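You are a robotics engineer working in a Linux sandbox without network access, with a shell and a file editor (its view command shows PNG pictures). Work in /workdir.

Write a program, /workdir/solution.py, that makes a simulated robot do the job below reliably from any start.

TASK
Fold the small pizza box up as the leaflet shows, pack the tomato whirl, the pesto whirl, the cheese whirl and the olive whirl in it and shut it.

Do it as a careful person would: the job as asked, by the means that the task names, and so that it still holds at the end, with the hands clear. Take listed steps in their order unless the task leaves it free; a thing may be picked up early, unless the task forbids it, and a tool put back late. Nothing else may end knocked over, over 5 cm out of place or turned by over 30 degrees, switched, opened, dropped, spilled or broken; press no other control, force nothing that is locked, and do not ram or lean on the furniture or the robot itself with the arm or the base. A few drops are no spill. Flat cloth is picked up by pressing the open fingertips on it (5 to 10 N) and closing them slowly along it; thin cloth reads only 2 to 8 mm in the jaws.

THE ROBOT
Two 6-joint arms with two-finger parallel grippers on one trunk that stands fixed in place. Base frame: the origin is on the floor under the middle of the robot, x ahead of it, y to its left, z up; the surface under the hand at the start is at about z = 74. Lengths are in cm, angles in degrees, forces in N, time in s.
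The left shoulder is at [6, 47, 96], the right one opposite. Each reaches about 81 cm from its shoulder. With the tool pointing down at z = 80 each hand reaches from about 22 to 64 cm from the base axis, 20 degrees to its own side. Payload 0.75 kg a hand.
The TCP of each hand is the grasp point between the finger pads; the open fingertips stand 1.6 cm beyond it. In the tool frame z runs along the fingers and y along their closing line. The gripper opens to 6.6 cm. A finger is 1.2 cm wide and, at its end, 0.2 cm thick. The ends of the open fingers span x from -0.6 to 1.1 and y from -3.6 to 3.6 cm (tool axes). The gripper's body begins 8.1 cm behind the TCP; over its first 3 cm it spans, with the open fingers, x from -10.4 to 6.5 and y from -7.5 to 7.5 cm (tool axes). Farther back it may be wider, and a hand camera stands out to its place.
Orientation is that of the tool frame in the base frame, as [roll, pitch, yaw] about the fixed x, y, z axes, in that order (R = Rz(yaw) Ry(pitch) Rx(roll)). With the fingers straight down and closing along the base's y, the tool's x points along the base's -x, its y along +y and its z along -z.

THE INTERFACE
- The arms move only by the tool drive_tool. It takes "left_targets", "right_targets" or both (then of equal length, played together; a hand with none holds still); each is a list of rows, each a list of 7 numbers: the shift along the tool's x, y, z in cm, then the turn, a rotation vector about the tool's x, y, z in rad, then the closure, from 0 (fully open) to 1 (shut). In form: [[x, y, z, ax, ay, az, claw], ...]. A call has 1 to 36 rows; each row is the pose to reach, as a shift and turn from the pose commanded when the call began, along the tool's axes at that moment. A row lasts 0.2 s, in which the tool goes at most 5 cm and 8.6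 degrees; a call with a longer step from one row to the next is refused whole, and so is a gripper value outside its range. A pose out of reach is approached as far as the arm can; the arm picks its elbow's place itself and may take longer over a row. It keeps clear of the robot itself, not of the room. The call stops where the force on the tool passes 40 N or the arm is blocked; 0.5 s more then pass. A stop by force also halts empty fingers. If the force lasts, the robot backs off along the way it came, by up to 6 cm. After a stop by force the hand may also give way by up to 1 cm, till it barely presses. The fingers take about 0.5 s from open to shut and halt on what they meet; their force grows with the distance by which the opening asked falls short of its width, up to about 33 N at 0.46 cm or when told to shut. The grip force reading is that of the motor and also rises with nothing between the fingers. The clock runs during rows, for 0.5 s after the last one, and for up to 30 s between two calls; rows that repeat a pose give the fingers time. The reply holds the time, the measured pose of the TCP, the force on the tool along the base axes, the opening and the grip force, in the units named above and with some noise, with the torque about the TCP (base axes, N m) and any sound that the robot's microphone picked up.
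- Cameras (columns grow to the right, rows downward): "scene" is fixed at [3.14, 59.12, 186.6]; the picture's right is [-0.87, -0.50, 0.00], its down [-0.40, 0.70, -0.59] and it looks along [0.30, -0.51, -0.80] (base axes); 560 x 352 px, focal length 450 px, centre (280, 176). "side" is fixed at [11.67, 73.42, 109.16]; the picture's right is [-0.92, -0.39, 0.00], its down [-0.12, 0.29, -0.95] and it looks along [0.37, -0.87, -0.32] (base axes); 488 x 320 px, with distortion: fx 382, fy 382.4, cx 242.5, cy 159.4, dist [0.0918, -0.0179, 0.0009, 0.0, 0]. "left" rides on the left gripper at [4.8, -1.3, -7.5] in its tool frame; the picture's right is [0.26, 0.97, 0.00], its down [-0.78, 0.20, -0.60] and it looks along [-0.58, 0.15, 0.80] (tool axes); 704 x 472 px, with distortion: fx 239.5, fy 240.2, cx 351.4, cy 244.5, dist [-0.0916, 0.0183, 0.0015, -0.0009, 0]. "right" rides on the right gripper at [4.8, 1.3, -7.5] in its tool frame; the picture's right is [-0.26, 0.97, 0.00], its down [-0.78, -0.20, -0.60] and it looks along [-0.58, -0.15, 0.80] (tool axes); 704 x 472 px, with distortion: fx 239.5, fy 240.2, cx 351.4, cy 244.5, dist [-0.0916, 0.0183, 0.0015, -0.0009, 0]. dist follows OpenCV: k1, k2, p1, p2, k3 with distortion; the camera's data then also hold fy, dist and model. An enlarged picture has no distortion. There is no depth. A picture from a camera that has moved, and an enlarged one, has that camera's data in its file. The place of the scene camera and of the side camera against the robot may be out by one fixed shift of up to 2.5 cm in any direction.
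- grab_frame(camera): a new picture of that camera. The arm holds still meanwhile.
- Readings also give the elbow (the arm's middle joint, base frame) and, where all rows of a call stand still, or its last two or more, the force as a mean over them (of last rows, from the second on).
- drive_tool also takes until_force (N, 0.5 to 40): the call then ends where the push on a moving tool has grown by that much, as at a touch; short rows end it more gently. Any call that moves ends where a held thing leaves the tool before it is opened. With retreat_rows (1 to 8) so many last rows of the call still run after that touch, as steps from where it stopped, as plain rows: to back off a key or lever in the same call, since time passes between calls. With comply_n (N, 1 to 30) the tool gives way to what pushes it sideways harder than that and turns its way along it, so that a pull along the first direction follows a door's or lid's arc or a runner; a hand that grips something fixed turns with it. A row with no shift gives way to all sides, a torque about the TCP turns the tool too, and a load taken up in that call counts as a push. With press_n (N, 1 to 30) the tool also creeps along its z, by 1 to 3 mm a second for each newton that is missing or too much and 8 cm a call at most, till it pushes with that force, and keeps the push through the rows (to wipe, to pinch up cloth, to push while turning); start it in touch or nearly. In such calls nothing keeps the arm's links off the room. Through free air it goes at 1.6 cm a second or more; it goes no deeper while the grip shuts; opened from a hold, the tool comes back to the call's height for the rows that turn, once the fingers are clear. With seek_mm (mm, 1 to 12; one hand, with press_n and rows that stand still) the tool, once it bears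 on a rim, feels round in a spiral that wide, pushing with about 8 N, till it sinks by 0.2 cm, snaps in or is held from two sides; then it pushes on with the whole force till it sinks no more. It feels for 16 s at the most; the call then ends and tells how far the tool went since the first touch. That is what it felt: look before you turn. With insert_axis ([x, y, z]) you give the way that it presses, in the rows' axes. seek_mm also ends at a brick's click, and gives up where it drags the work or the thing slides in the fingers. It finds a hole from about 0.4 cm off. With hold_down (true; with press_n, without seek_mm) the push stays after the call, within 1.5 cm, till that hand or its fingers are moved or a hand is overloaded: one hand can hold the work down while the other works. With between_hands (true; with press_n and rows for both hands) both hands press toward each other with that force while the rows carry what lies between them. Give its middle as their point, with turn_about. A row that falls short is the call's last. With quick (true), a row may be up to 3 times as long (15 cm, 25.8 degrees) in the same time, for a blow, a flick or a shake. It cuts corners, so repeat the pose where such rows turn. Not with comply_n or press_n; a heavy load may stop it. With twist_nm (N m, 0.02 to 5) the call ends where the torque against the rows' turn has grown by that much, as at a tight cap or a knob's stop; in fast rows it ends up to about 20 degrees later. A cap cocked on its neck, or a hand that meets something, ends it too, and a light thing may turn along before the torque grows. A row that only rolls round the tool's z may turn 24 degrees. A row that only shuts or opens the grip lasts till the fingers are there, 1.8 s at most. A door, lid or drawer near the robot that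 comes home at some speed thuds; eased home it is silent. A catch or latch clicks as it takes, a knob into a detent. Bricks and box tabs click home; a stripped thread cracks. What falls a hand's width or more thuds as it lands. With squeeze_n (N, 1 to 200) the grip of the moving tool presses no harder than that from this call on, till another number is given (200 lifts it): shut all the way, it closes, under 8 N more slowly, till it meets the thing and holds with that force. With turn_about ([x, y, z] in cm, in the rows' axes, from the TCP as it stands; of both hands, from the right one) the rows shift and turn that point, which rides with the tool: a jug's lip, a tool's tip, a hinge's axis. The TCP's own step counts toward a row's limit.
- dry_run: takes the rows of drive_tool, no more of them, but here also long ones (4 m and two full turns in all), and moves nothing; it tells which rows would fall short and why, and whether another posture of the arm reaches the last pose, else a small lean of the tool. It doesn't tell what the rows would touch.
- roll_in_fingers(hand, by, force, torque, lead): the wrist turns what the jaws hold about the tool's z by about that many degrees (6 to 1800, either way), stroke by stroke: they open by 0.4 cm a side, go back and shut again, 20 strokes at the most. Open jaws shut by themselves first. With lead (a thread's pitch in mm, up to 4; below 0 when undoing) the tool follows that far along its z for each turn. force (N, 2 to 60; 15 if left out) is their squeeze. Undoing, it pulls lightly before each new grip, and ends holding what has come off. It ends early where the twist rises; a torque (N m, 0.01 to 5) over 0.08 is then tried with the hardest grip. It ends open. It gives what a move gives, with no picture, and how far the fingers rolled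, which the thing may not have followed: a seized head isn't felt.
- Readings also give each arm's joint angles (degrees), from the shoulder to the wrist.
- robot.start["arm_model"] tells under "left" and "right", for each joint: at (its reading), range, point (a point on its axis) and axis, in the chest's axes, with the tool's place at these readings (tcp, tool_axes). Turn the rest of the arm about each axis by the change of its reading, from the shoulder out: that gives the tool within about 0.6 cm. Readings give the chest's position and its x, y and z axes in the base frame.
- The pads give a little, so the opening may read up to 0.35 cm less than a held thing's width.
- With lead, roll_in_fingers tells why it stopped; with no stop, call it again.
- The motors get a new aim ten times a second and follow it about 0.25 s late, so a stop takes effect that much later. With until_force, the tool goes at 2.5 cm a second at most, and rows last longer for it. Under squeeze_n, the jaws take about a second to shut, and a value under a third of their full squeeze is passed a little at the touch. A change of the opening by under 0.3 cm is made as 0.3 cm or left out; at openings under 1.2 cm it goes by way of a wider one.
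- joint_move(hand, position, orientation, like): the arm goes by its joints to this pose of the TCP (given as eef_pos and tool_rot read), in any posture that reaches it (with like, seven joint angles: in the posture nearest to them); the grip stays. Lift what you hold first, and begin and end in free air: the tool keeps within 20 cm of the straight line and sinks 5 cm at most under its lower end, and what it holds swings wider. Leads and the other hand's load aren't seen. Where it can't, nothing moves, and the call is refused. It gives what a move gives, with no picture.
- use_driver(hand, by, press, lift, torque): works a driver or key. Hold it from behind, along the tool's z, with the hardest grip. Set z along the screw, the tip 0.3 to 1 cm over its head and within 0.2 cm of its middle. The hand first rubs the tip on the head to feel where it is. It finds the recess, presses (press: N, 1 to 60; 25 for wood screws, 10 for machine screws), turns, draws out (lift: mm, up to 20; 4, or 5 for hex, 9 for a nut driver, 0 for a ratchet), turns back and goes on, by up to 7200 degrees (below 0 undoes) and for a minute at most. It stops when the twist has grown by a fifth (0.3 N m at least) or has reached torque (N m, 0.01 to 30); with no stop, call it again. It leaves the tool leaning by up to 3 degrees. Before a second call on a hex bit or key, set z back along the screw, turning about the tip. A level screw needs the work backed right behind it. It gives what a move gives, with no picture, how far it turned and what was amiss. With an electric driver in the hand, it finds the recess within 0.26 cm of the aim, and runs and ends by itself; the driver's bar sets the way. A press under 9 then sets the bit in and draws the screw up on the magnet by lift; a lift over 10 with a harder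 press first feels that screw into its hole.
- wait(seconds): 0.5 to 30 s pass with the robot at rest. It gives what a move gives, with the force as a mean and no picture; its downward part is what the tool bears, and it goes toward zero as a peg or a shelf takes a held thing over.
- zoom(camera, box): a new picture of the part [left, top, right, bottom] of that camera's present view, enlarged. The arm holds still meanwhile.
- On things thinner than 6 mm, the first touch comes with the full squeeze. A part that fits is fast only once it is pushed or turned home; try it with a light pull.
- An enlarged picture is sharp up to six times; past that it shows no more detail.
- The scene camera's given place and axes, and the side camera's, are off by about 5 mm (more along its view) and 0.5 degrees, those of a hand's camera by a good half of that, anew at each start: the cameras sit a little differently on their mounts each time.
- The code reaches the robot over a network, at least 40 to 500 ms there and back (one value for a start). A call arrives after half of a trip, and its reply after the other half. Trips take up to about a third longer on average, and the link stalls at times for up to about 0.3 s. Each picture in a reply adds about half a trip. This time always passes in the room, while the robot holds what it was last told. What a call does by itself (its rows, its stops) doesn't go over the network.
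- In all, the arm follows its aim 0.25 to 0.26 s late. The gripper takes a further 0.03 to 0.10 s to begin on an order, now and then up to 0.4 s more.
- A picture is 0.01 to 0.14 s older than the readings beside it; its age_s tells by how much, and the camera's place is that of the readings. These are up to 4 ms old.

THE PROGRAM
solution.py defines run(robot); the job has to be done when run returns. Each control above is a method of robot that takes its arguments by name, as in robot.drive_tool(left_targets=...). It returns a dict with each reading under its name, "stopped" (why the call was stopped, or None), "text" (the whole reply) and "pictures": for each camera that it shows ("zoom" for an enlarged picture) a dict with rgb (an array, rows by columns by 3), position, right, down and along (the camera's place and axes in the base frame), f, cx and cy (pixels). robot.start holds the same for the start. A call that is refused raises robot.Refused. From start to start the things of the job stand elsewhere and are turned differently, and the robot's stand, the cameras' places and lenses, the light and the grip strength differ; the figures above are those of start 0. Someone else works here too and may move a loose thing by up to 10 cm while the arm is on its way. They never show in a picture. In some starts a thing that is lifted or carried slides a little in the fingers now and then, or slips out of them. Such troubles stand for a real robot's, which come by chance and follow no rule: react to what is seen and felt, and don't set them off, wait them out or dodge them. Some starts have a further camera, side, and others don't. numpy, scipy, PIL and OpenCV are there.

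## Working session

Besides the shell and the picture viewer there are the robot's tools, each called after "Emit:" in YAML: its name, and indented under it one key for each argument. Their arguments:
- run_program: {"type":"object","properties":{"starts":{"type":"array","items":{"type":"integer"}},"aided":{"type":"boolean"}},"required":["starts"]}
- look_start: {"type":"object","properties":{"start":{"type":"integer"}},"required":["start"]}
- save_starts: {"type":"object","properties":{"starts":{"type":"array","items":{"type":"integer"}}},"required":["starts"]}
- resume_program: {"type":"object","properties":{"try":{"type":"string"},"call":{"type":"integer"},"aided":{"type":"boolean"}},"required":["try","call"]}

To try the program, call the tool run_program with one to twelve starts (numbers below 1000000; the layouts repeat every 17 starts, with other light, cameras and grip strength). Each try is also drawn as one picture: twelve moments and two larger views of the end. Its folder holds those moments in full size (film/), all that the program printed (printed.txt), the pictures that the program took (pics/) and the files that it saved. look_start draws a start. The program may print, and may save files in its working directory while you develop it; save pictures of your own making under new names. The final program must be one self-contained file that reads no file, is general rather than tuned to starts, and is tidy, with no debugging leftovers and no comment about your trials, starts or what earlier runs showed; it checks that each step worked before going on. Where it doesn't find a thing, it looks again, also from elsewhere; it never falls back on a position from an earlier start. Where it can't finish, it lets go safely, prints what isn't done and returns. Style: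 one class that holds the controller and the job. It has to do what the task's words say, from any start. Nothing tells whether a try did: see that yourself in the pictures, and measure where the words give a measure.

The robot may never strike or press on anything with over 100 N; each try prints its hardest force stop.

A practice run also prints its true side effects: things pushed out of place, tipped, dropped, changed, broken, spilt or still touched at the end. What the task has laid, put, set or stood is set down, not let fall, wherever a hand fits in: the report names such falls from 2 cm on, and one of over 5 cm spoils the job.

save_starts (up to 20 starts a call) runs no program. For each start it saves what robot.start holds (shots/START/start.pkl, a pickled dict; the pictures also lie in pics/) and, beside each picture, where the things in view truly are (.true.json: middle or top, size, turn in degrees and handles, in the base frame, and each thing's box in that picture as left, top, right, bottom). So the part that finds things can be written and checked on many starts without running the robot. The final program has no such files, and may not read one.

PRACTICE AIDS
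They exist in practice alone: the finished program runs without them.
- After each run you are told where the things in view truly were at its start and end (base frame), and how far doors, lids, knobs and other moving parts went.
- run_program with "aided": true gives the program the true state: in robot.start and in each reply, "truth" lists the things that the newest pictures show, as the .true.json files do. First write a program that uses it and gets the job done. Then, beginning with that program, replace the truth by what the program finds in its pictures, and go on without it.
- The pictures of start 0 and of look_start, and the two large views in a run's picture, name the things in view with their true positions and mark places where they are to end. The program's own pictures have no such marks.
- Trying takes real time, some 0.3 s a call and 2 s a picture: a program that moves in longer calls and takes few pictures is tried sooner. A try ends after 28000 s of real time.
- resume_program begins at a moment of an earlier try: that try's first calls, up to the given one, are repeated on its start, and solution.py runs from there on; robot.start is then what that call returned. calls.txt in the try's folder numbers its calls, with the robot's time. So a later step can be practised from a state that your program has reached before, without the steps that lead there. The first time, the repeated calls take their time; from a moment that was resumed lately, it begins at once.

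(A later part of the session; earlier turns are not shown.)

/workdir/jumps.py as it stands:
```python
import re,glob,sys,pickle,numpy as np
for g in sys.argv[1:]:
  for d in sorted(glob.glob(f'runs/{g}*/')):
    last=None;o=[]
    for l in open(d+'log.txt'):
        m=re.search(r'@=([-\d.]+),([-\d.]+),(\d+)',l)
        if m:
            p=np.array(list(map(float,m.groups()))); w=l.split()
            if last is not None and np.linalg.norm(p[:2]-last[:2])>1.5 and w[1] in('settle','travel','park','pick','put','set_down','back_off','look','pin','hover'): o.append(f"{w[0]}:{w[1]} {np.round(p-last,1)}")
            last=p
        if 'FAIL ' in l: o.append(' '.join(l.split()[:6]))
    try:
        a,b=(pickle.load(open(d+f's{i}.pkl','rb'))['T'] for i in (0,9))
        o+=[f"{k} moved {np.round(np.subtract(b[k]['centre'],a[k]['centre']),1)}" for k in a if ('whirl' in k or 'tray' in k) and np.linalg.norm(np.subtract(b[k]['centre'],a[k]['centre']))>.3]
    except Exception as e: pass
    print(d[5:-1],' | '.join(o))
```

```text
start 36: the program ran to its end; ended at 1659 s after 880 calls; force stops 2, the hardest at 40 N; side effects: none; picture: runs/091_start36/film.png
truly, at the start (base frame, cm): small pizza box middle [53.0, 21.6, 74.1], turned 158.0 degrees; tomato whirl middle [44.3, -30.4, 75.5], turned -121.0 degrees; small pizza box inside top [52.9, 21.5, 74.3], turned 158.0 degrees; pesto whirl middle [39.8, -37.8, 75.5], turned -51.0 degrees; cheese whirl middle [51.6, -34.8, 75.5], turned 19.0 degrees; olive whirl middle [47.2, -42.2, 75.5], turned 89.0 degrees; small pizza box right lid wing middle [35.5, 4.8, 74.1], turned to 0.0 degrees (shut 90.0, open 0.0); small pizza box lid middle [44.6, 1.4, 74.1], turned to 0.0 degrees (shut 90.0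, open 0.0); small pizza box lid flap middle [40.7, -8.1, 74.1], turned to 0.0 degrees (shut 90.0, open 0.0); small pizza box right back ear middle [38.8, 15.4, 74.1], turned to 0.0 degrees (shut 90.0, open 0.0); small baking tray middle [45.7, -36.3, 74.5], turned -121.0 degrees; small pizza box back wall middle [48.7, 11.3, 74.1], turned to -0.0 degrees (shut 90.0, open 0.0); small pizza box left lid wing middle [53.4, -2.6, 74.1], turned to 0.0 degrees (shut 90.0, open 0.0); small pizza box left back ear middle [58.6, 7.2, 74.1], turned to 0.0 degrees (shut 90.0, open 0.0); small pizza box right side middle [43.1, 25.7, 74.1], turned to -0.0 degrees (shut 90.0, open 0.0); small pizza box left side middle [62.9, 17.5, 74.1], turned to -0.0 degrees (shut 90.0, open 0.0)
truly, at the end (base frame, cm): small pizza box middle [38.8, 9.0, 74.1], turned 178.0 degrees; tomato whirl middle [36.3, 7.4, 75.4], turned -81.0 degrees; small pizza box inside top [38.8, 8.9, 74.3], turned 178.0 degrees; pesto whirl middle [42.9, 6.7, 75.4], turned -56.0 degrees; cheese whirl middle [37.2, 12.7, 75.4], turned 17.0 degrees; olive whirl middle [43.3, 13.1, 75.4], turned 95.0 degrees; small pizza box wall top middle [39.0, 17.4, 79.3], turned to 85.1 degrees (shut 90.0, open 0.0); small pizza box right front ear middle [33.8, 17.5, 76.7], turned to 89.6 degrees (shut 90.0, open 0.0); small pizza box front wall middle [39.0, 17.7, 76.7], turned to 89.5 degrees (shut 90.0, open 0.0); small pizza box inner wall middle [39.0, 17.0, 76.8], turned to 94.0 degrees (shut 90.0, open 0.0); small pizza box lid flap middle [39.0, 16.6, 76.6], turned to 86.4 degrees (shut 90.0, open 0.0); small baking tray middle [45.7, -36.2, 74.5], turned -121.0 degrees; small pizza box left front ear middle [44.2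, 17.2, 76.7], turned to 89.6 degrees (shut 90.0, open 0.0); small pizza box lid middle [38.7, 8.4, 79.0], turned to 93.6 degrees (shut 90.0, open 0.0); small pizza box right side middle [30.6, 9.3, 76.7], turned to 89.6 degrees (shut 90.0, open 0.0); small pizza box right lid wing middle [31.0, 8.9, 77.0], turned to 89.4 degrees (shut 90.0, open 0.0)
truly, parts that move: small pizza box right lid wing turns from 90 (shut) to 0 (open) degrees: 0 at the start, 0 to 172 on the way, 89.4 at the end; small pizza box lid turns from 90 (shut) to 0 (open) degrees: 0 at the start, -1.3 to 93.6 on the way, 93.6 at the end; small pizza box lid flap turns from 90 (shut) to 0 (open) degrees: 0 at the start, 0 to 120.8 on the way, 86.4 at the end; small pizza box right back ear turns from 90 (shut) to 0 (open) degrees: 0 at the start, -10.8 to 172 on the way, 91 at the end; small pizza box back wall turns from 90 (shut) to 0 (open) degrees: -0 at the start, -1.1 to 90.6 on the way, 88.5 at the end; small pizza box left lid wing turns from 90 (shut) to 0 (open) degrees: 0 at the start, 0 to 172 on the way, 93.8 at the end; small pizza box left back ear turns from 90 (shut) to 0 (open) degrees: 0 at the start, -11 to 172 on the way, 91 at the end; small pizza box right side turns from 90 (shut) to 0 (open) degrees: -0 at the start, -0 to 140.3 on the way, 89.6 at the end

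start 47: the program ran to its end; ended at 1367 s after 730 calls; force stops 4, the hardest at 40 N; side effects: none; picture: runs/091_start47/film.png
truly, at the start (base frame, cm): small pizza box middle [33.2, 10.9, 74.1], turned -160.0 degrees; tomato whirl middle [32.8, -33.2, 75.5], turned -116.0 degrees; small pizza box inside top [33.2, 10.8, 74.3], turned -160.0 degrees; pesto whirl middle [28.9, -40.9, 75.5], turned -46.0 degrees; cheese whirl middle [40.5, -37.0, 75.5], turned 24.0 degrees; olive whirl middle [36.6, -44.7, 75.5], turned 94.0 degrees; small pizza box right back ear middle [26.9, -3.2, 74.1], turned to 0.0 degrees (shut 90.0, open 0.0); small pizza box back wall middle [37.0, 0.4, 74.1], turned to -0.0 degrees (shut 90.0, open 0.0); small pizza box right lid wing middle [31.5, -13.3, 74.1], turned to 0.0 degrees (shut 90.0, open 0.0); small pizza box right side middle [23.1, 7.3, 74.1], turned to 0.0 degrees (shut 90.0, open 0.0); small pizza box lid middle [40.6, -9.7, 74.1], turned to 0.0 degrees (shut 90.0, open 0.0); small pizza box left back ear middle [47.0, 4.0, 74.1], turned to 0.0 degrees (shut 90.0, open 0.0); small baking tray middle [34.7, -38.9, 74.5], turned -116.0 degrees; small pizza box left lid wing middle [49.8, -6.8, 74.1], turned to 0.0 degrees (shut 90.0, open 0.0); small pizza box lid flap middle [44.0, -19.3, 74.1], turned to 0.0 degrees (shut 90.0, open 0.0); small pizza box left side middle [43.3, 14.5, 74.1], turned to -0.0 degrees (shut 90.0, open 0.0)
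truly, at the end (base frame, cm): small pizza box middle [35.5, 6.5, 74.1], turned -180.0 degrees; tomato whirl middle [33.5, 4.2, 75.4], turned -90.0 degrees; small pizza box inside top [35.5, 6.3, 74.3], turned -180.0 degrees; pesto whirl middle [40.0, 4.1, 75.4], turned -49.0 degrees; cheese whirl middle [33.3, 10.8, 75.4], turned 24.0 degrees; olive whirl middle [40.3, 10.9, 75.4], turned 90.0 degrees; small baking tray middle [34.6, -38.9, 74.5], turned -117.0 degrees; small pizza box wall top middle [35.4, 14.8, 79.3], turned to 86.3 degrees (shut 90.0, open 0.0); small pizza box front wall middle [35.4, 15.2, 76.7], turned to 89.4 degrees (shut 90.0, open 0.0); small pizza box inner wall middle [35.4, 14.5, 76.8], turned to 92.9 degrees (shut 90.0, open 0.0); small pizza box lid flap middle [35.4, 14.0, 76.5], turned to 85.8 degrees (shut 90.0, open 0.0); small pizza box back wall middle [35.5, -2.3, 76.7], turned to 88.2 degrees (shut 90.0, open 0.0); small pizza box right back ear middle [30.2, -1.9, 76.7], turned to 89.5 degrees (shut 90.0, open 0.0); small pizza box lid middle [35.5, 5.8, 78.9], turned to 94.1 degrees (shut 90.0, open 0.0); small pizza box right side middle [27.3, 6.4, 76.7], turned to 89.6 degrees (shut 90.0, open 0.0); small pizza box right lid wing middle [27.7, 6.0, 76.9], turned to 89.5 degrees (shut 90.0, open 0.0)
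truly, parts that move: small pizza box right back ear turns from 90 (shut) to 0 (open) degrees: 0 at the start, -11.7 to 168.9 on the way, 89.5 at the end; small pizza box back wall turns from 90 (shut) to 0 (open) degrees: -0 at the start, -0.8 to 90.6 on the way, 88.2 at the end; small pizza box right lid wing turns from 90 (shut) to 0 (open) degrees: 0 at the start, 0 to 172 on the way, 89.5 at the end; small pizza box right side turns from 90 (shut) to 0 (open) degrees: 0 at the start, 0 to 140.7 on the way, 89.6 at the end; small pizza box lid turns from 90 (shut) to 0 (open) degrees: 0 at the start, -1.1 to 94.1 on the way, 94.1 at the end; small pizza box left back ear turns from 90 (shut) to 0 (open) degrees: 0 at the start, -17.3 to 171.7 on the way, 89.5 at the end; small pizza box left lid wing turns from 90 (shut) to 0 (open) degrees: 0 at the start, 0 to 171.6 on the way, 91.7 at the end; small pizza box lid flap turns from 90 (shut) to 0 (open) degrees: 0 at the start, 0 to 119.4 on the way, 85.8 at the end

start 46: the program ran to its end; ended at 2828 s after 1621 calls; force stops 2, the hardest at 40 N; side effects: none; picture: runs/091_start46/film.png
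truly, at the start (base frame, cm): small pizza box middle [49.4, 20.4, 74.1], turned 172.0 degrees; tomato whirl middle [40.5, -30.3, 75.5], turned -88.0 degrees; small pizza box inside top [49.4, 20.2, 74.3], turned 172.0 degrees; pesto whirl middle [40.7, -38.9, 75.5], turned -18.0 degrees; cheese whirl middle [49.1, -30.0, 75.5], turned 52.0 degrees; olive whirl middle [49.3, -38.6, 75.5], turned 122.0 degrees; small pizza box right lid wing middle [36.6, -0.2, 74.1], turned to 0.0 degrees (shut 90.0, open 0.0); small pizza box right back ear middle [37.2, 10.9, 74.1], turned to 0.0 degrees (shut 90.0, open 0.0); small pizza box lid middle [46.2, -1.3, 74.1], turned to 0.0 degrees (shut 90.0, open 0.0); small pizza box lid flap middle [44.7, -11.5, 74.1], turned to 0.0 degrees (shut 90.0, open 0.0); small pizza box back wall middle [47.8, 9.2, 74.1], turned to -0.0 degrees (shut 90.0, open 0.0); small pizza box right side middle [38.8, 21.9, 74.1], turned to -0.0 degrees (shut 90.0, open 0.0); small baking tray middle [44.9, -34.4, 74.5], turned -88.0 degrees; small pizza box left lid wing middle [55.7, -3.1, 74.1], turned to 0.0 degrees (shut 90.0, open 0.0); small pizza box left back ear middle [58.4, 7.7, 74.1], turned to 0.0 degrees (shut 90.0, open 0.0); small pizza box right front ear middle [40.5, 33.0, 74.1], turned to -0.0 degrees (shut 90.0, open 0.0)
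truly, at the end (base frame, cm): small pizza box middle [38.3, 7.4, 74.1], turned -179.0 degrees; tomato whirl middle [36.2, 5.0, 75.4], turned -40.0 degrees; small pizza box inside top [38.3, 7.3, 74.3], turned -179.0 degrees; pesto whirl middle [39.6, -27.5, 75.5], turned -37.0 degrees; cheese whirl middle [50.2, -28.9, 75.5], turned 51.0 degrees; olive whirl middle [50.6, -37.3, 75.5], turned 122.0 degrees; small pizza box lid flap middle [38.7, -19.7, 87.0], turned to 59.5 degrees (shut 90.0, open 0.0); small pizza box right lid wing middle [30.9, -12.1, 82.7], turned to 89.5 degrees (shut 90.0, open 0.0); small pizza box lid middle [38.6, -12.7, 80.8], turned to -0.6 degrees (shut 90.0, open 0.0); small pizza box left lid wing middle [46.2, -11.9, 82.7], turned to 92.8 degrees (shut 90.0, open 0.0); small pizza box wall top middle [38.2, 15.8, 79.3], turned to 84.1 degrees (shut 90.0, open 0.0); small baking tray middle [46.4, -33.2, 74.5], turned -89.0 degrees; small pizza box front wall middle [38.2, 16.1, 76.7], turned to 89.5 degrees (shut 90.0, open 0.0); small pizza box right front ear middle [33.0, 15.7, 76.7], turned to 89.6 degrees (shut 90.0, open 0.0); small pizza box inner wall middle [38.2, 15.4, 76.8], turned to 95.0 degrees (shut 90.0, open 0.0); small pizza box left front ear middle [43.5, 15.8, 76.8], turned to 89.6 degrees (shut 90.0, open 0.0)
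truly, parts that move: small pizza box right lid wing turns from 90 (shut) to 0 (open) degrees: 0 at the start, 0 to 172 on the way, 89.5 at the end; small pizza box right back ear turns from 90 (shut) to 0 (open) degrees: 0 at the start, -9 to 172 on the way, 91.8 at the end; small pizza box lid turns from 90 (shut) to 0 (open) degrees: 0 at the start, -1.2 to 10.6 on the way, -0.6 at the end; small pizza box lid flap turns from 90 (shut) to 0 (open) degrees: 0 at the start, 0 to 118.9 on the way, 59.5 at the end; small pizza box back wall turns from 90 (shut) to 0 (open) degrees: -0 at the start, -0.7 to 90.5 on the way, 30.7 at the end; small pizza box right side turns from 90 (shut) to 0 (open) degrees: -0 at the start, -0 to 139.5 on the way, 89.3 at the end; small pizza box left lid wing turns from 90 (shut) to 0 (open) degrees: 0 at the start, 0 to 171.9 on the way, 92.8 at the end; small pizza box left back ear turns from 90 (shut) to 0 (open) degrees: 0 at the start, -10.3 to 172 on the way, 93.5 at the end

start 39: the program ran to its end; ended at 1351 s after 726 calls; force stops 3, the hardest at 40 N; side effects: none; picture: runs/091_start39/film.png
truly, at the start (base frame, cm): small pizza box middle [44.0, 12.7, 74.1], turned 172.0 degrees; tomato whirl middle [37.1, -33.6, 75.5], turned -115.0 degrees; small pizza box inside top [44.0, 12.5, 74.3], turned 172.0 degrees; pesto whirl middle [33.4, -41.4, 75.5], turned -45.0 degrees; cheese whirl middle [44.9, -37.2, 75.5], turned 25.0 degrees; olive whirl middle [41.2, -45.0, 75.5], turned 95.0 degrees; small pizza box right back ear middle [31.9, 3.1, 74.1], turned to 0.0 degrees (shut 90.0, open 0.0); small pizza box right lid wing middle [31.3, -8.0, 74.1], turned to 0.0 degrees (shut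 90.0, open 0.0); small pizza box back wall middle [42.4, 1.6, 74.1], turned to -0.0 degrees (shut 90.0, open 0.0); small pizza box lid middle [40.9, -9.0, 74.1], turned to 0.0 degrees (shut 90.0, open 0.0); small pizza box right side middle [33.4, 14.2, 74.1], turned to -0.0 degrees (shut 90.0, open 0.0); small pizza box lid flap middle [39.4, -19.2, 74.1], turned to 0.0 degrees (shut 90.0, open 0.0); small baking tray middle [39.2, -39.3, 74.5], turned -115.0 degrees; small pizza box left lid wing middle [50.4, -10.7, 74.1], turned to 0.0 degrees (shut 90.0, open 0.0); small pizza box left back ear middle [53.0, 0.1, 74.1], turned to 0.0 degrees (shut 90.0, open 0.0); small pizza box right front ear middle [35.1, 25.3, 74.1], turned to -0.0 degrees (shut 90.0, open 0.0)
truly, at the end (base frame, cm): small pizza box middle [36.1, 5.7, 74.1], turned 180.0 degrees; tomato whirl middle [34.0, 3.5, 75.4], turned -78.0 degrees; small pizza box inside top [36.1, 5.5, 74.3], turned 180.0 degrees; pesto whirl middle [40.3, 3.2, 75.4], turned -43.0 degrees; cheese whirl middle [33.8, 9.8, 75.4], turned 36.0 degrees; olive whirl middle [40.4, 9.6, 75.4], turned 91.0 degrees; small baking tray middle [38.9, -39.2, 74.5], turned -115.0 degrees; small pizza box wall top middle [36.1, 14.1, 79.3], turned to 85.3 degrees (shut 90.0, open 0.0); small pizza box front wall middle [36.1, 14.4, 76.7], turned to 89.5 degrees (shut 90.0, open 0.0); small pizza box inner wall middle [36.1, 13.7, 76.8], turned to 93.8 degrees (shut 90.0, open 0.0); small pizza box right front ear middle [30.9, 14.1, 76.7], turned to 89.6 degrees (shut 90.0, open 0.0); small pizza box left front ear middle [41.3, 14.1, 76.7], turned to 89.6 degrees (shut 90.0, open 0.0); small pizza box lid flap middle [36.1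, 13.3, 76.5], turned to 86.7 degrees (shut 90.0, open 0.0); small pizza box back wall middle [36.1, -3.0, 76.7], turned to 88.9 degrees (shut 90.0, open 0.0); small pizza box right back ear middle [30.8, -2.5, 76.7], turned to 92.3 degrees (shut 90.0, open 0.0); small pizza box left back ear middle [41.4, -2.5, 76.7], turned to 92.6 degrees (shut 90.0, open 0.0)
truly, parts that move: small pizza box right back ear turns from 90 (shut) to 0 (open) degrees: 0 at the start, -11.5 to 172 on the way, 92.3 at the end; small pizza box right lid wing turns from 90 (shut) to 0 (open) degrees: 0 at the start, 0 to 167.1 on the way, 88 at the end; small pizza box back wall turns from 90 (shut) to 0 (open) degrees: -0 at the start, -0.4 to 90.6 on the way, 88.9 at the end; small pizza box lid turns from 90 (shut) to 0 (open) degrees: 0 at the start, -1.1 to 93.3 on the way, 93.3 at the end; small pizza box right side turns from 90 (shut) to 0 (open) degrees: -0 at the start, -0 to 139.7 on the way, 89.6 at the end; small pizza box lid flap turns from 90 (shut) to 0 (open) degrees: 0 at the start, 0 to 122.3 on the way, 86.7 at the end; small pizza box left lid wing turns from 90 (shut) to 0 (open) degrees: 0 at the start, 0 to 172 on the way, 93 at the end; small pizza box left back ear turns from 90 (shut) to 0 (open) degrees: 0 at the start, -12.8 to 172 on the way, 92.6 at the end

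start 33: the program ran to its end; ended at 2739 s after 1533 calls; force stops 2, the hardest at 40 N; side effects: none; picture: runs/091_start33/film.png
truly, at the start (base frame, cm): small pizza box middle [35.6, 9.7, 74.1], turned 173.0 degrees; tomato whirl middle [31.8, -39.0, 75.5], turned -69.0 degrees; small pizza box inside top [35.6, 9.5, 74.3], turned 173.0 degrees; pesto whirl middle [34.8, -47.0, 75.5], turned 1.0 degrees; cheese whirl middle [39.8, -35.9, 75.5], turned 71.0 degrees; olive whirl middle [42.9, -44.0, 75.5], turned 141.0 degrees; small pizza box back wall middle [34.2, -1.5, 74.1], turned to -0.0 degrees (shut 90.0, open 0.0); small pizza box right back ear middle [23.6, -0.1, 74.1], turned to 0.0 degrees (shut 90.0, open 0.0); small pizza box lid middle [32.8, -12.1, 74.1], turned to 0.0 degrees (shut 90.0, open 0.0); small pizza box right lid wing middle [23.2, -11.2, 74.1], turned to 0.0 degrees (shut 90.0, open 0.0); small baking tray middle [37.3, -41.5, 74.5], turned -69.0 degrees; small pizza box right side middle [24.9, 11.0, 74.1], turned to -0.0 degrees (shut 90.0, open 0.0); small pizza box lid flap middle [31.6, -22.2, 74.1], turned to 0.0 degrees (shut 90.0, open 0.0); small pizza box left back ear middle [44.8, -2.8, 74.1], turned to 0.0 degrees (shut 90.0, open 0.0); small pizza box left lid wing middle [42.4, -13.6, 74.1], turned to 0.0 degrees (shut 90.0, open 0.0); small pizza box left side middle [46.2, 8.3, 74.1], turned to -0.0 degrees (shut 90.0, open 0.0)
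truly, at the end (base frame, cm): small pizza box middle [34.7, 6.1, 74.1], turned 179.0 degrees; tomato whirl middle [32.4, 3.6, 75.4], turned -72.0 degrees; small pizza box inside top [34.7, 5.9, 74.3], turned 179.0 degrees; pesto whirl middle [38.7, 3.3, 75.4], turned -2.0 degrees; cheese whirl middle [32.5, 9.5, 75.4], turned 69.0 degrees; olive whirl middle [39.0, 10.0, 75.4], turned 135.0 degrees; small pizza box wall top middle [34.8, 14.4, 79.3], turned to 84.1 degrees (shut 90.0, open 0.0); small baking tray middle [37.3, -41.4, 74.5], turned -69.0 degrees; small pizza box front wall middle [34.8, 14.7, 76.7], turned to 89.5 degrees (shut 90.0, open 0.0); small pizza box inner wall middle [34.8, 14.0, 76.8], turned to 95.1 degrees (shut 90.0, open 0.0); small pizza box right front ear middle [29.6, 14.5, 76.7], turned to 89.6 degrees (shut 90.0, open 0.0); small pizza box left front ear middle [40.0, 14.3, 76.7], turned to 89.6 degrees (shut 90.0, open 0.0); small pizza box lid flap middle [34.8, 13.6, 76.6], turned to 86.3 degrees (shut 90.0, open 0.0); small pizza box back wall middle [34.6, -2.7, 76.7], turned to 88.3 degrees (shut 90.0, open 0.0); small pizza box right back ear middle [29.3, -1.9, 76.7], turned to 95.1 degrees (shut 90.0, open 0.0); small pizza box lid middle [34.7, 5.4, 79.0], turned to 93.6 degrees (shut 90.0, open 0.0)
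truly, parts that move: small pizza box back wall turns from 90 (shut) to 0 (open) degrees: -0 at the start, -0.7 to 90.7 on the way, 88.3 at the end; small pizza box right back ear turns from 90 (shut) to 0 (open) degrees: 0 at the start, -5.3 to 172 on the way, 95.1 at the end; small pizza box lid turns from 90 (shut) to 0 (open) degrees: 0 at the start, -1.3 to 93.6 on the way, 93.6 at the end; small pizza box right lid wing turns from 90 (shut) to 0 (open) degrees: 0 at the start, 0 to 172 on the way, 90.8 at the end; small pizza box right side turns from 90 (shut) to 0 (open) degrees: -0 at the start, -0 to 137.3 on the way, 89.8 at the end; small pizza box lid flap turns from 90 (shut) to 0 (open) degrees: 0 at the start, 0 to 126.5 on the way, 86.3 at the end; small pizza box left back ear turns from 90 (shut) to 0 (open) degrees: 0 at the start, -13.1 to 172 on the way, 95.1 at the end; small pizza box left lid wing turns from 90 (shut) to 0 (open) degrees: 0 at the start, 0 to 171.7 on the way, 92.3 at the end

start 28: the program ran to its end; ended at 1533 s after 802 calls; force stops 1, the hardest at 40 N; side effects: none; picture: runs/091_start28/film.png
truly, at the start (base frame, cm): small pizza box middle [49.6, 9.8, 74.1], turned 175.0 degrees; tomato whirl middle [29.5, -34.1, 75.5], turned -92.0 degrees; small pizza box inside top [49.5, 9.6, 74.3], turned 175.0 degrees; pesto whirl middle [29.2, -42.7, 75.5], turned -22.0 degrees; cheese whirl middle [38.1, -34.4, 75.5], turned 48.0 degrees; olive whirl middle [37.8, -43.0, 75.5], turned 118.0 degrees; small pizza box right back ear middle [38.0, -0.5, 74.1], turned to 0.0 degrees (shut 90.0, open 0.0); small pizza box right lid wing middle [38.0, -11.6, 74.1], turned to 0.0 degrees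 (shut 90.0, open 0.0); small pizza box right side middle [38.9, 10.7, 74.1], turned to -0.0 degrees (shut 90.0, open 0.0); small pizza box back wall middle [48.6, -1.4, 74.1], turned to -0.0 degrees (shut 90.0, open 0.0); small pizza box lid middle [47.7, -12.1, 74.1], turned to 0.0 degrees (shut 90.0, open 0.0); small baking tray middle [33.7, -38.5, 74.5], turned -92.0 degrees; small pizza box right front ear middle [39.8, 21.9, 74.1], turned to -0.0 degrees (shut 90.0, open 0.0); small pizza box lid flap middle [46.9, -22.3, 74.1], turned to 0.0 degrees (shut 90.0, open 0.0); small pizza box left back ear middle [59.3, -2.3, 74.1], turned to 0.0 degrees (shut 90.0, open 0.0); small pizza box left lid wing middle [57.3, -13.2, 74.1], turned to 0.0 degrees (shut 90.0, open 0.0)
truly, at the end (base frame, cm): small pizza box middle [34.7, 6.2, 74.1], turned 180.0 degrees; tomato whirl middle [32.4, 3.7, 75.4], turned -137.0 degrees; small pizza box inside top [34.7, 6.0, 74.3], turned 180.0 degrees; pesto whirl middle [38.8, 3.7, 75.4], turned -20.0 degrees; cheese whirl middle [32.7, 9.9, 75.4], turned 70.0 degrees; olive whirl middle [38.9, 10.3, 75.4], turned 111.0 degrees; small baking tray middle [33.6, -38.5, 74.5], turned -92.0 degrees; small pizza box wall top middle [34.7, 14.5, 79.3], turned to 84.7 degrees (shut 90.0, open 0.0); small pizza box front wall middle [34.7, 14.8, 76.7], turned to 89.5 degrees (shut 90.0, open 0.0); small pizza box inner wall middle [34.7, 14.1, 76.8], turned to 94.5 degrees (shut 90.0, open 0.0); small pizza box right front ear middle [29.5, 14.5, 76.7], turned to 89.6 degrees (shut 90.0, open 0.0); small pizza box left front ear middle [39.9, 14.5, 76.7], turned to 89.6 degrees (shut 90.0, open 0.0); small pizza box lid flap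 middle [34.7, 13.7, 76.5], turned to 85.6 degrees (shut 90.0, open 0.0); small pizza box back wall middle [34.6, -2.6, 76.7], turned to 87.9 degrees (shut 90.0, open 0.0); small pizza box right back ear middle [29.3, -2.1, 76.7], turned to 91.6 degrees (shut 90.0, open 0.0); small pizza box left back ear middle [39.9, -2.1, 76.7], turned to 91.5 degrees (shut 90.0, open 0.0)
truly, parts that move: small pizza box right back ear turns from 90 (shut) to 0 (open) degrees: 0 at the start, -4.5 to 172 on the way, 91.6 at the end; small pizza box right lid wing turns from 90 (shut) to 0 (open) degrees: 0 at the start, 0 to 172 on the way, 89.8 at the end; small pizza box right side turns from 90 (shut) to 0 (open) degrees: -0 at the start, -0 to 137.1 on the way, 89.6 at the end; small pizza box back wall turns from 90 (shut) to 0 (open) degrees: -0 at the start, -1.1 to 90.6 on the way, 87.9 at the end; small pizza box lid turns from 90 (shut) to 0 (open) degrees: 0 at the start, -1.1 to 94.2 on the way, 94.2 at the end; small pizza box right front ear turns from 90 (shut) to 0 (open) degrees: -0 at the start, -4.5 to 147.9 on the way, 89.6 at the end; small pizza box lid flap turns from 90 (shut) to 0 (open) degrees: 0 at the start, 0 to 127 on the way, 85.6 at the end; small pizza box left back ear turns from 90 (shut) to 0 (open) degrees: 0 at the start, -11 to 172 on the way, 91.5 at the end
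```

```bash
cd /workdir && ./st 091 | cut -c1-220 | head -120; python3 jumps.py 091; cat runs/091_start46/printed.txt | tail -5
```

```text
091_start28 0@6 1@316 2@383 3@450 4@539 5@623 6@669 7@1113 8@1190 9@1270 10@1455 11@1526
091_start33 0@6 1@604 2@683 3@724 4@805 5@885 6@933 7@2333 8@2391 9@2450 10@2666 11@2734
      2 fold the wings: the right wing doesn't stay up.
091_start34 0@6 1@385 2@454 3@527 4@616 5@699 6@748 7@1138 8@1193 9@1255 10@1430 11@1504
091_start35 0@4 1@303 2@366 3@404 4@510 5@587 6@647 7@953 8@1006 9@1063 10@1248 11@1335
091_start36 0@5 1@360 2@447 3@528 4@611 5@803 6@848 7@1218 8@1291 9@1367 10@1546 11@1653
      1 raise the front wall: the left hand was stopped.
      1 roll the front wall in: the box isn't where it was expected.
      1 pack the whirls: the box isn't where it was expected.
      1 shut the lid: the box isn't where it was expected.
091_start39 0@4 1@322 2@398 3@437 4@516 5@591 6@633 7@946 8@1014 9@1089 10@1279 11@1345
091_start42 0@7 1@420 2@516 3@567 4@667 5@766 6@820 7@1580 8@1640 9@1733 10@1987 11@2073
091_start44 0@5 1@301 2@382 3@499 4@580 5@658 6@702 7@1003 8@1075 9@1149 10@1311 11@1378
      2 raise the front wall: the left hand was stopped.
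091_start46 0@6 1@397 2@478 3@540 4@622 5@721 6@765 7@1093 8@1166 9@1247 10:FAILED@2828
      4 pack the whirls: the whirls aren't all in the box.
091_start47 0@6 1@387 2@469 3@511 4@592 5@666 6@712 7@1003 8@1058 9@1118 10@1293 11@1360
091_start48 0@7 1@416 2@481 3@545 4@627 5@703 6@747 7@1036 8@1095 9@1170 10@1383 11@1450
091_start49 0@8 1@322 2@386 3@451 4@532 5@612 6@658 7@1031 8@1105 9@1185 10@1342 11@1411
091_start28 
091_start33 
091_start34 
091_start35 
091_start36 364 look l FAIL 11/108 [0, | 726 look l FAIL 7/66 [7, | 818 look l FAIL 8/59 [8,
091_start39 
091_start42 
091_start44 
091_start46 
091_start47 
091_start48 
091_start49 tomato whirl moved [ 0.5 -1.1  0. ] | pesto whirl moved [ 0.3 -1.3  0. ] | cheese whirl moved [ 0.5 -1.3  0. ] | olive whirl moved [ 0.4 -1.4  0. ] | small baking tray moved [ 0.4 -1.3  0. ]
```

```bash
cd /workdir && cat p5_pack.py
```

```text
    # ------------------------------------------------------------------ packing

    def bearing(self, point):
        """The azimuth of a point from the right shoulder."""
        return np.degrees(np.arctan2(*(point - self.arms["right"].points[0])[1::-1]))

    def leaning(self, tip, toward, lean, gap=None):
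        """The hand leant toward an azimuth, with level jaws and its camera underneath."""
        return self.goal(tip, self.pointing(toward, lean, toward), gap)

    def lean_for(self, tip, toward):
        """The smallest lean at which the right hand reaches a point with room to spare."""
        for lean in range(0, 55, 5):
            wrist = tip - HAND * self.pointing(toward, lean, toward)[:, 2]
            if np.linalg.norm(wrist - self.arms["right"].points[1]) < REACH - 1:
                break
        return lean

    def clearance(self, goal):
        """How far the gripper's body stays from the box in a pose; below zero where they might meet."""
        card = (self.outline() - goal.tip) @ goal.frame + TIP
        return np.maximum(BODY.min(0) - 20 * UP - card, card - BODY.max(0)).max(1).min()

    def finger_room(self, goal, others):
        """How far the open fingers stay from the walls and from other whirls when they come down to a pose."""
        card = self.outline()
        card, room = card[card[:, 2] > self.state[PLACE][2] + 1.5], []
        for side in (1, -1):
            for back in (0, 2, 4, 6):
                finger = goal.tip + goal.frame @ [0, side * (3.45 + 0.2 * back), -back]
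                apart = np.maximum(finger - card, [-99, -99, 0])
                room.append(np.linalg.norm(apart, axis=1).min() - 0.5 - 0.3 * back)
                room += [np.linalg.norm((finger - whirl.top)[:2]) - WHIRL_RADIUS - 0.5 for whirl in others if not back]
        return min(room)

    def is_packed(self, whirl):
        return np.abs(self.in_box(whirl.top)[:2]).max() < 7

    def off_places(self, whirls):
        """The distance of each whirl from each place in the box."""
        return np.linalg.norm(np.reshape([self.in_box(whirl.top)[:2] for whirl in whirls], (-1, 1, 2)) - PLACES, axis=2)

    def loose_whirls(self, count):
        """Look from one place after another till this many whirls are seen outside the box."""
        found = []
        for x, y in ([] if self.loose is None else [self.loose.mean(0)[:2] - [3, 0]]) + [(40, -34), (50, -20), (46, -6), (32, -22)]:
            seen = self.whirls(self.overlook("right", x, y), (x + 4, y), 26)
            found += [whirl for whirl in seen if not self.is_packed(whirl)
                      and all(np.linalg.norm(whirl.top - other.top) > 4.5 for other in found)]
            if len(found) >= count:
                break
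        if not found:
            raise Stuck("no whirl is to be seen")
        return sorted(found, key=lambda whirl: -whirl.score)[:count]

    def find_whirls(self):
        self.loose = np.array([whirl.top for whirl in self.loose_whirls(len(PLACES))])

    def packed_whirls(self):
        """Look into the box from above."""
        self.travel("right", self.leaning(self.spot(2, 2, 15), self.yaw + ENTRY, 15, OPEN), 2)
        view = self.take("right")
        if not self.locate(view):
            raise Stuck("the box isn't where it was expected")
        packed = [whirl for whirl in self.whirls(view, self.spot(0, 0), 10) if self.is_packed(whirl)]
        if self.dropped and packed:
            self.find_raised(packed, view, self.way(4, -7))
        return packed

    def carry(self, *goals, **options):
        held = self.move("right", *goals, carrying=True, **options) and self.opening("right") > 4.2
        self.dropped |= not held
        return held

    def pick(self, top, toward, lean):
        """Take up the whirl that was seen here. False if it isn't in the jaws afterwards."""
        for _ in range(4):
            self.travel("right", self.leaning(top + 6 * UP, toward, lean, OPEN), 0.4)
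            view = self.take("right")
            whirl = min(self.whirls(view, top, 12), key=lambda seen: np.linalg.norm(seen.top - top), default=None)
            if whirl is None or np.linalg.norm((whirl.top - top)[:2]) > 4:
                return False
            if self.dropped:
                jaws = self.pose("right")[1][:, 1]
                self.find_raised([whirl], view, 6 * jaws * np.sign(jaws @ self.way(0, self.in_box(top)[1] - 18)))
            expected, top = top, whirl.top
            if np.linalg.norm(top - expected) < 1.5:
                break
        grip = self.leaning(top - 1.6 * UP, toward, lean)
        self.settle("right", self.leaning(top + 1.2 * UP, toward, lean))
        self.go("right", grip, step=0.8)
        self.go("right", self.goal(gap=0), hold=7, squeeze_n=4)
        ring = np.array([self.rot(UP, angle) @ [WHIRL_RADIUS + 0.4, 0, 0] for angle in range(0, 360, 30)])
        self.arms["right"].held = np.vstack([ring + 1.9 * UP, ring - 0.9 * UP]) @ grip.frame + TIP
        return 4.4 < self.opening("right") < 5.7 and self.carry(self.goal(top + 2.6 * UP))

    def set_down(self, goal):
        """Lower the whirl in the jaws to this pose, let go and rise."""
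        self.carry(self.goal(goal.tip + 1.6 * UP, goal.frame), goal, step=0.8, hold=1)
        self.arms["right"].gap = self.opening("right")
        self.go("right", self.goal(gap=6.1, rest=3), self.goal(goal.tip + 2.6 * UP), self.goal(goal.tip + 11 * UP, gap=OPEN),
                step=1.5)

    def put(self, place, lean):
        """Carry the whirl in the jaws low round the lid, and set it down at a place in the box."""
        def at(x, y, height):
            return self.leaning(self.spot(x, y, height), self.yaw + ENTRY, lean)

        tip, frame = self.pose("right")
        (x, y, z), wide = self.in_box(tip), -16 - 7 * np.sin(np.radians(lean))
        corners = [(x, 39), (wide, 39)] if y > 8 and x > -9 else [(wide, y)] if y > 8 else []
        path = [self.goal(tip, frame), *[self.goal(self.spot(*corner, z), frame) for corner in corners[:1]],
                *[at(*corner, z) for corner in corners]]
        path += [at(wide, 4, z), at(wide, 4, 7.5), at(-4, place[1], 7.5)] if corners else [at(x, y, 7.5)]
        self.disturb(0.5, 1.5)
        if not self.carry(*path):
            return
        for _ in range(3):
            above = at(*place, 7.5)
            if not self.carry(above):
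                return
            if not self.locate(self.take("right")):
                if self.carry(*path[::-1]):
                    self.set_down(self.goal(tip - 4.2 * UP, frame))
                raise Stuck("the box isn't where it was expected")
            if np.linalg.norm(at(*place, 7.5).tip - above.tip) < 1.5:
                break
        self.settle("right", at(*place, 6.5))
        self.set_down(at(*place, 0.9))
        self.disturb(0.3, 1)

    def fetch(self, top, others, place):
        """Move a whirl to a place in the box, with the hand at the same lean at both ends."""
        def merit(turn, lean):
            grip = self.leaning(top - 1.6 * UP, turn, lean)
            room = min(self.clearance(grip), 2.5) + 3 * min(self.finger_room(grip, others), 0.8)
            return room - abs(self.wrap(turn - entry)) / 90 - lean / 20

        entry, radial = self.yaw + ENTRY, self.bearing(top)
        least = max(self.lean_for(self.spot(*place, 6.5), entry), self.lean_for(top + 3 * UP, radial))
        ways = [(turn, lean) for turn in radial + np.arange(-90, 91, 15) for lean in range(least, max(least, 25) + 6, 5)
                if self.lean_for(top + 3 * UP, turn) <= lean]
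        turn, lean = max(ways, key=lambda way: merit(*way))
        try:
            if self.pick(top, turn, lean):
                self.put(place, lean)
        finally:
            self.arms["right"].held = None

    def astray(self, packed):
        """A whirl in the box that lies on another one or takes up two places, if there is any."""
        off, raised = self.off_places(packed), [whirl for whirl in packed if whirl.raised]
        if not raised and len(packed) < (off < 5).any(0).sum():
            return packed[off.min(1).argmax()]
        return max(raised, key=lambda whirl: whirl.top[2], default=None)

    def pack(self):
        """Pack the tomato, the pesto, the cheese and the olive whirl, told apart by their colours."""
        order = [lambda whirl: -whirl.red, lambda whirl: whirl.red + 0.4 * whirl.light] + 2 * [lambda whirl: -whirl.light]
        for _ in range(10):
            self.arrange((35, 6), right=[self.leaning(self.spot(*place, 6.5), self.yaw + ENTRY, lean)
                                         for place, lean in zip(PLACES, (25, 25, 25, 35))])
            packed = self.packed_whirls()
            whirl, loose = self.astray(packed), []
            if whirl is None:
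                if len(packed) >= len(PLACES):
                    return
                loose = self.loose_whirls(len(PLACES) - len(packed))
                whirl = min(loose, key=order[len(packed)])
            room = self.off_places([other for other in packed if other is not whirl or other.raised]).min(0, initial=5)
            self.fetch(whirl.top, [other for other in packed + loose if other is not whirl], PLACES[room.argmax()])
        raise Stuck("the whirls aren't all in the box")

    # ------------------------------------------------------------------ the job

    def steps_of_job(self):
        """Each step: what it does, how, and the creases and shapes that are in doubt if it goes wrong."""
        def both(part):
            return [f"{side} {part}" for side in SIDES]

        return [("find the blank and the whirls", self.find_things, [], ()),
                ("fold up the sides", self.fold_sides, both("side"), ()),
                ("fold in the front ears", lambda: self.fold_ears("front"), both("front ear"), ()),
                ("raise the front wall", self.stand_front, [], SHAPES[:5]),
                ("fold in the back ears", lambda: self.fold_ears("back"), both("back ear"), ()),
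                ("roll the front wall in", self.roll_front, both("side") + both("back ear"), SHAPES[3:]),
                ("square the back ears", self.square_ears, both("back ear"), ()),
                ("fold the wings", self.fold_wings, both("wing"), ()),
                ("fold the flap", self.fold_flap, ["flap"], ()),
                ("raise the back wall", self.stand_back, ["back"], ()),
                ("pack the whirls", self.pack, [], ()),
                ("shut the lid", self.shut, [], LIDS)]

    def withdraw(self):
        """Let go with both hands and take them away from the box."""
        for hand in HANDS:
            with suppress(Stuck, self.robot.Refused):
                self.back_off(hand)
        for hand in HANDS:
            with suppress(Stuck, self.robot.Refused):
                self.park(hand)

    def attempt(self, name, step, creases, shapes):
        """Do a step; after trouble let go, find the box again and go on from what is seen."""
        for retry in range(4):
            try:
                if retry:
                    for crease in creases:
                        self.expect(crease, self.angle(crease), 20)
                    self.disturb(2, 6, 2)
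                    self.find_box(48, shapes)
                step()
                return True
            except (Stuck, self.robot.Refused) as trouble:
                print(f"Trying to {name}: {trouble}.")
                self.withdraw()
        return False

    def run(self):
        steps = self.steps_of_job()
        while steps and self.attempt(*steps[0]):
            steps.pop(0)
        self.withdraw()
        print("Not done: " + "; ".join(step[0] for step in steps) + "." if steps else "The box is packed and shut.")
```

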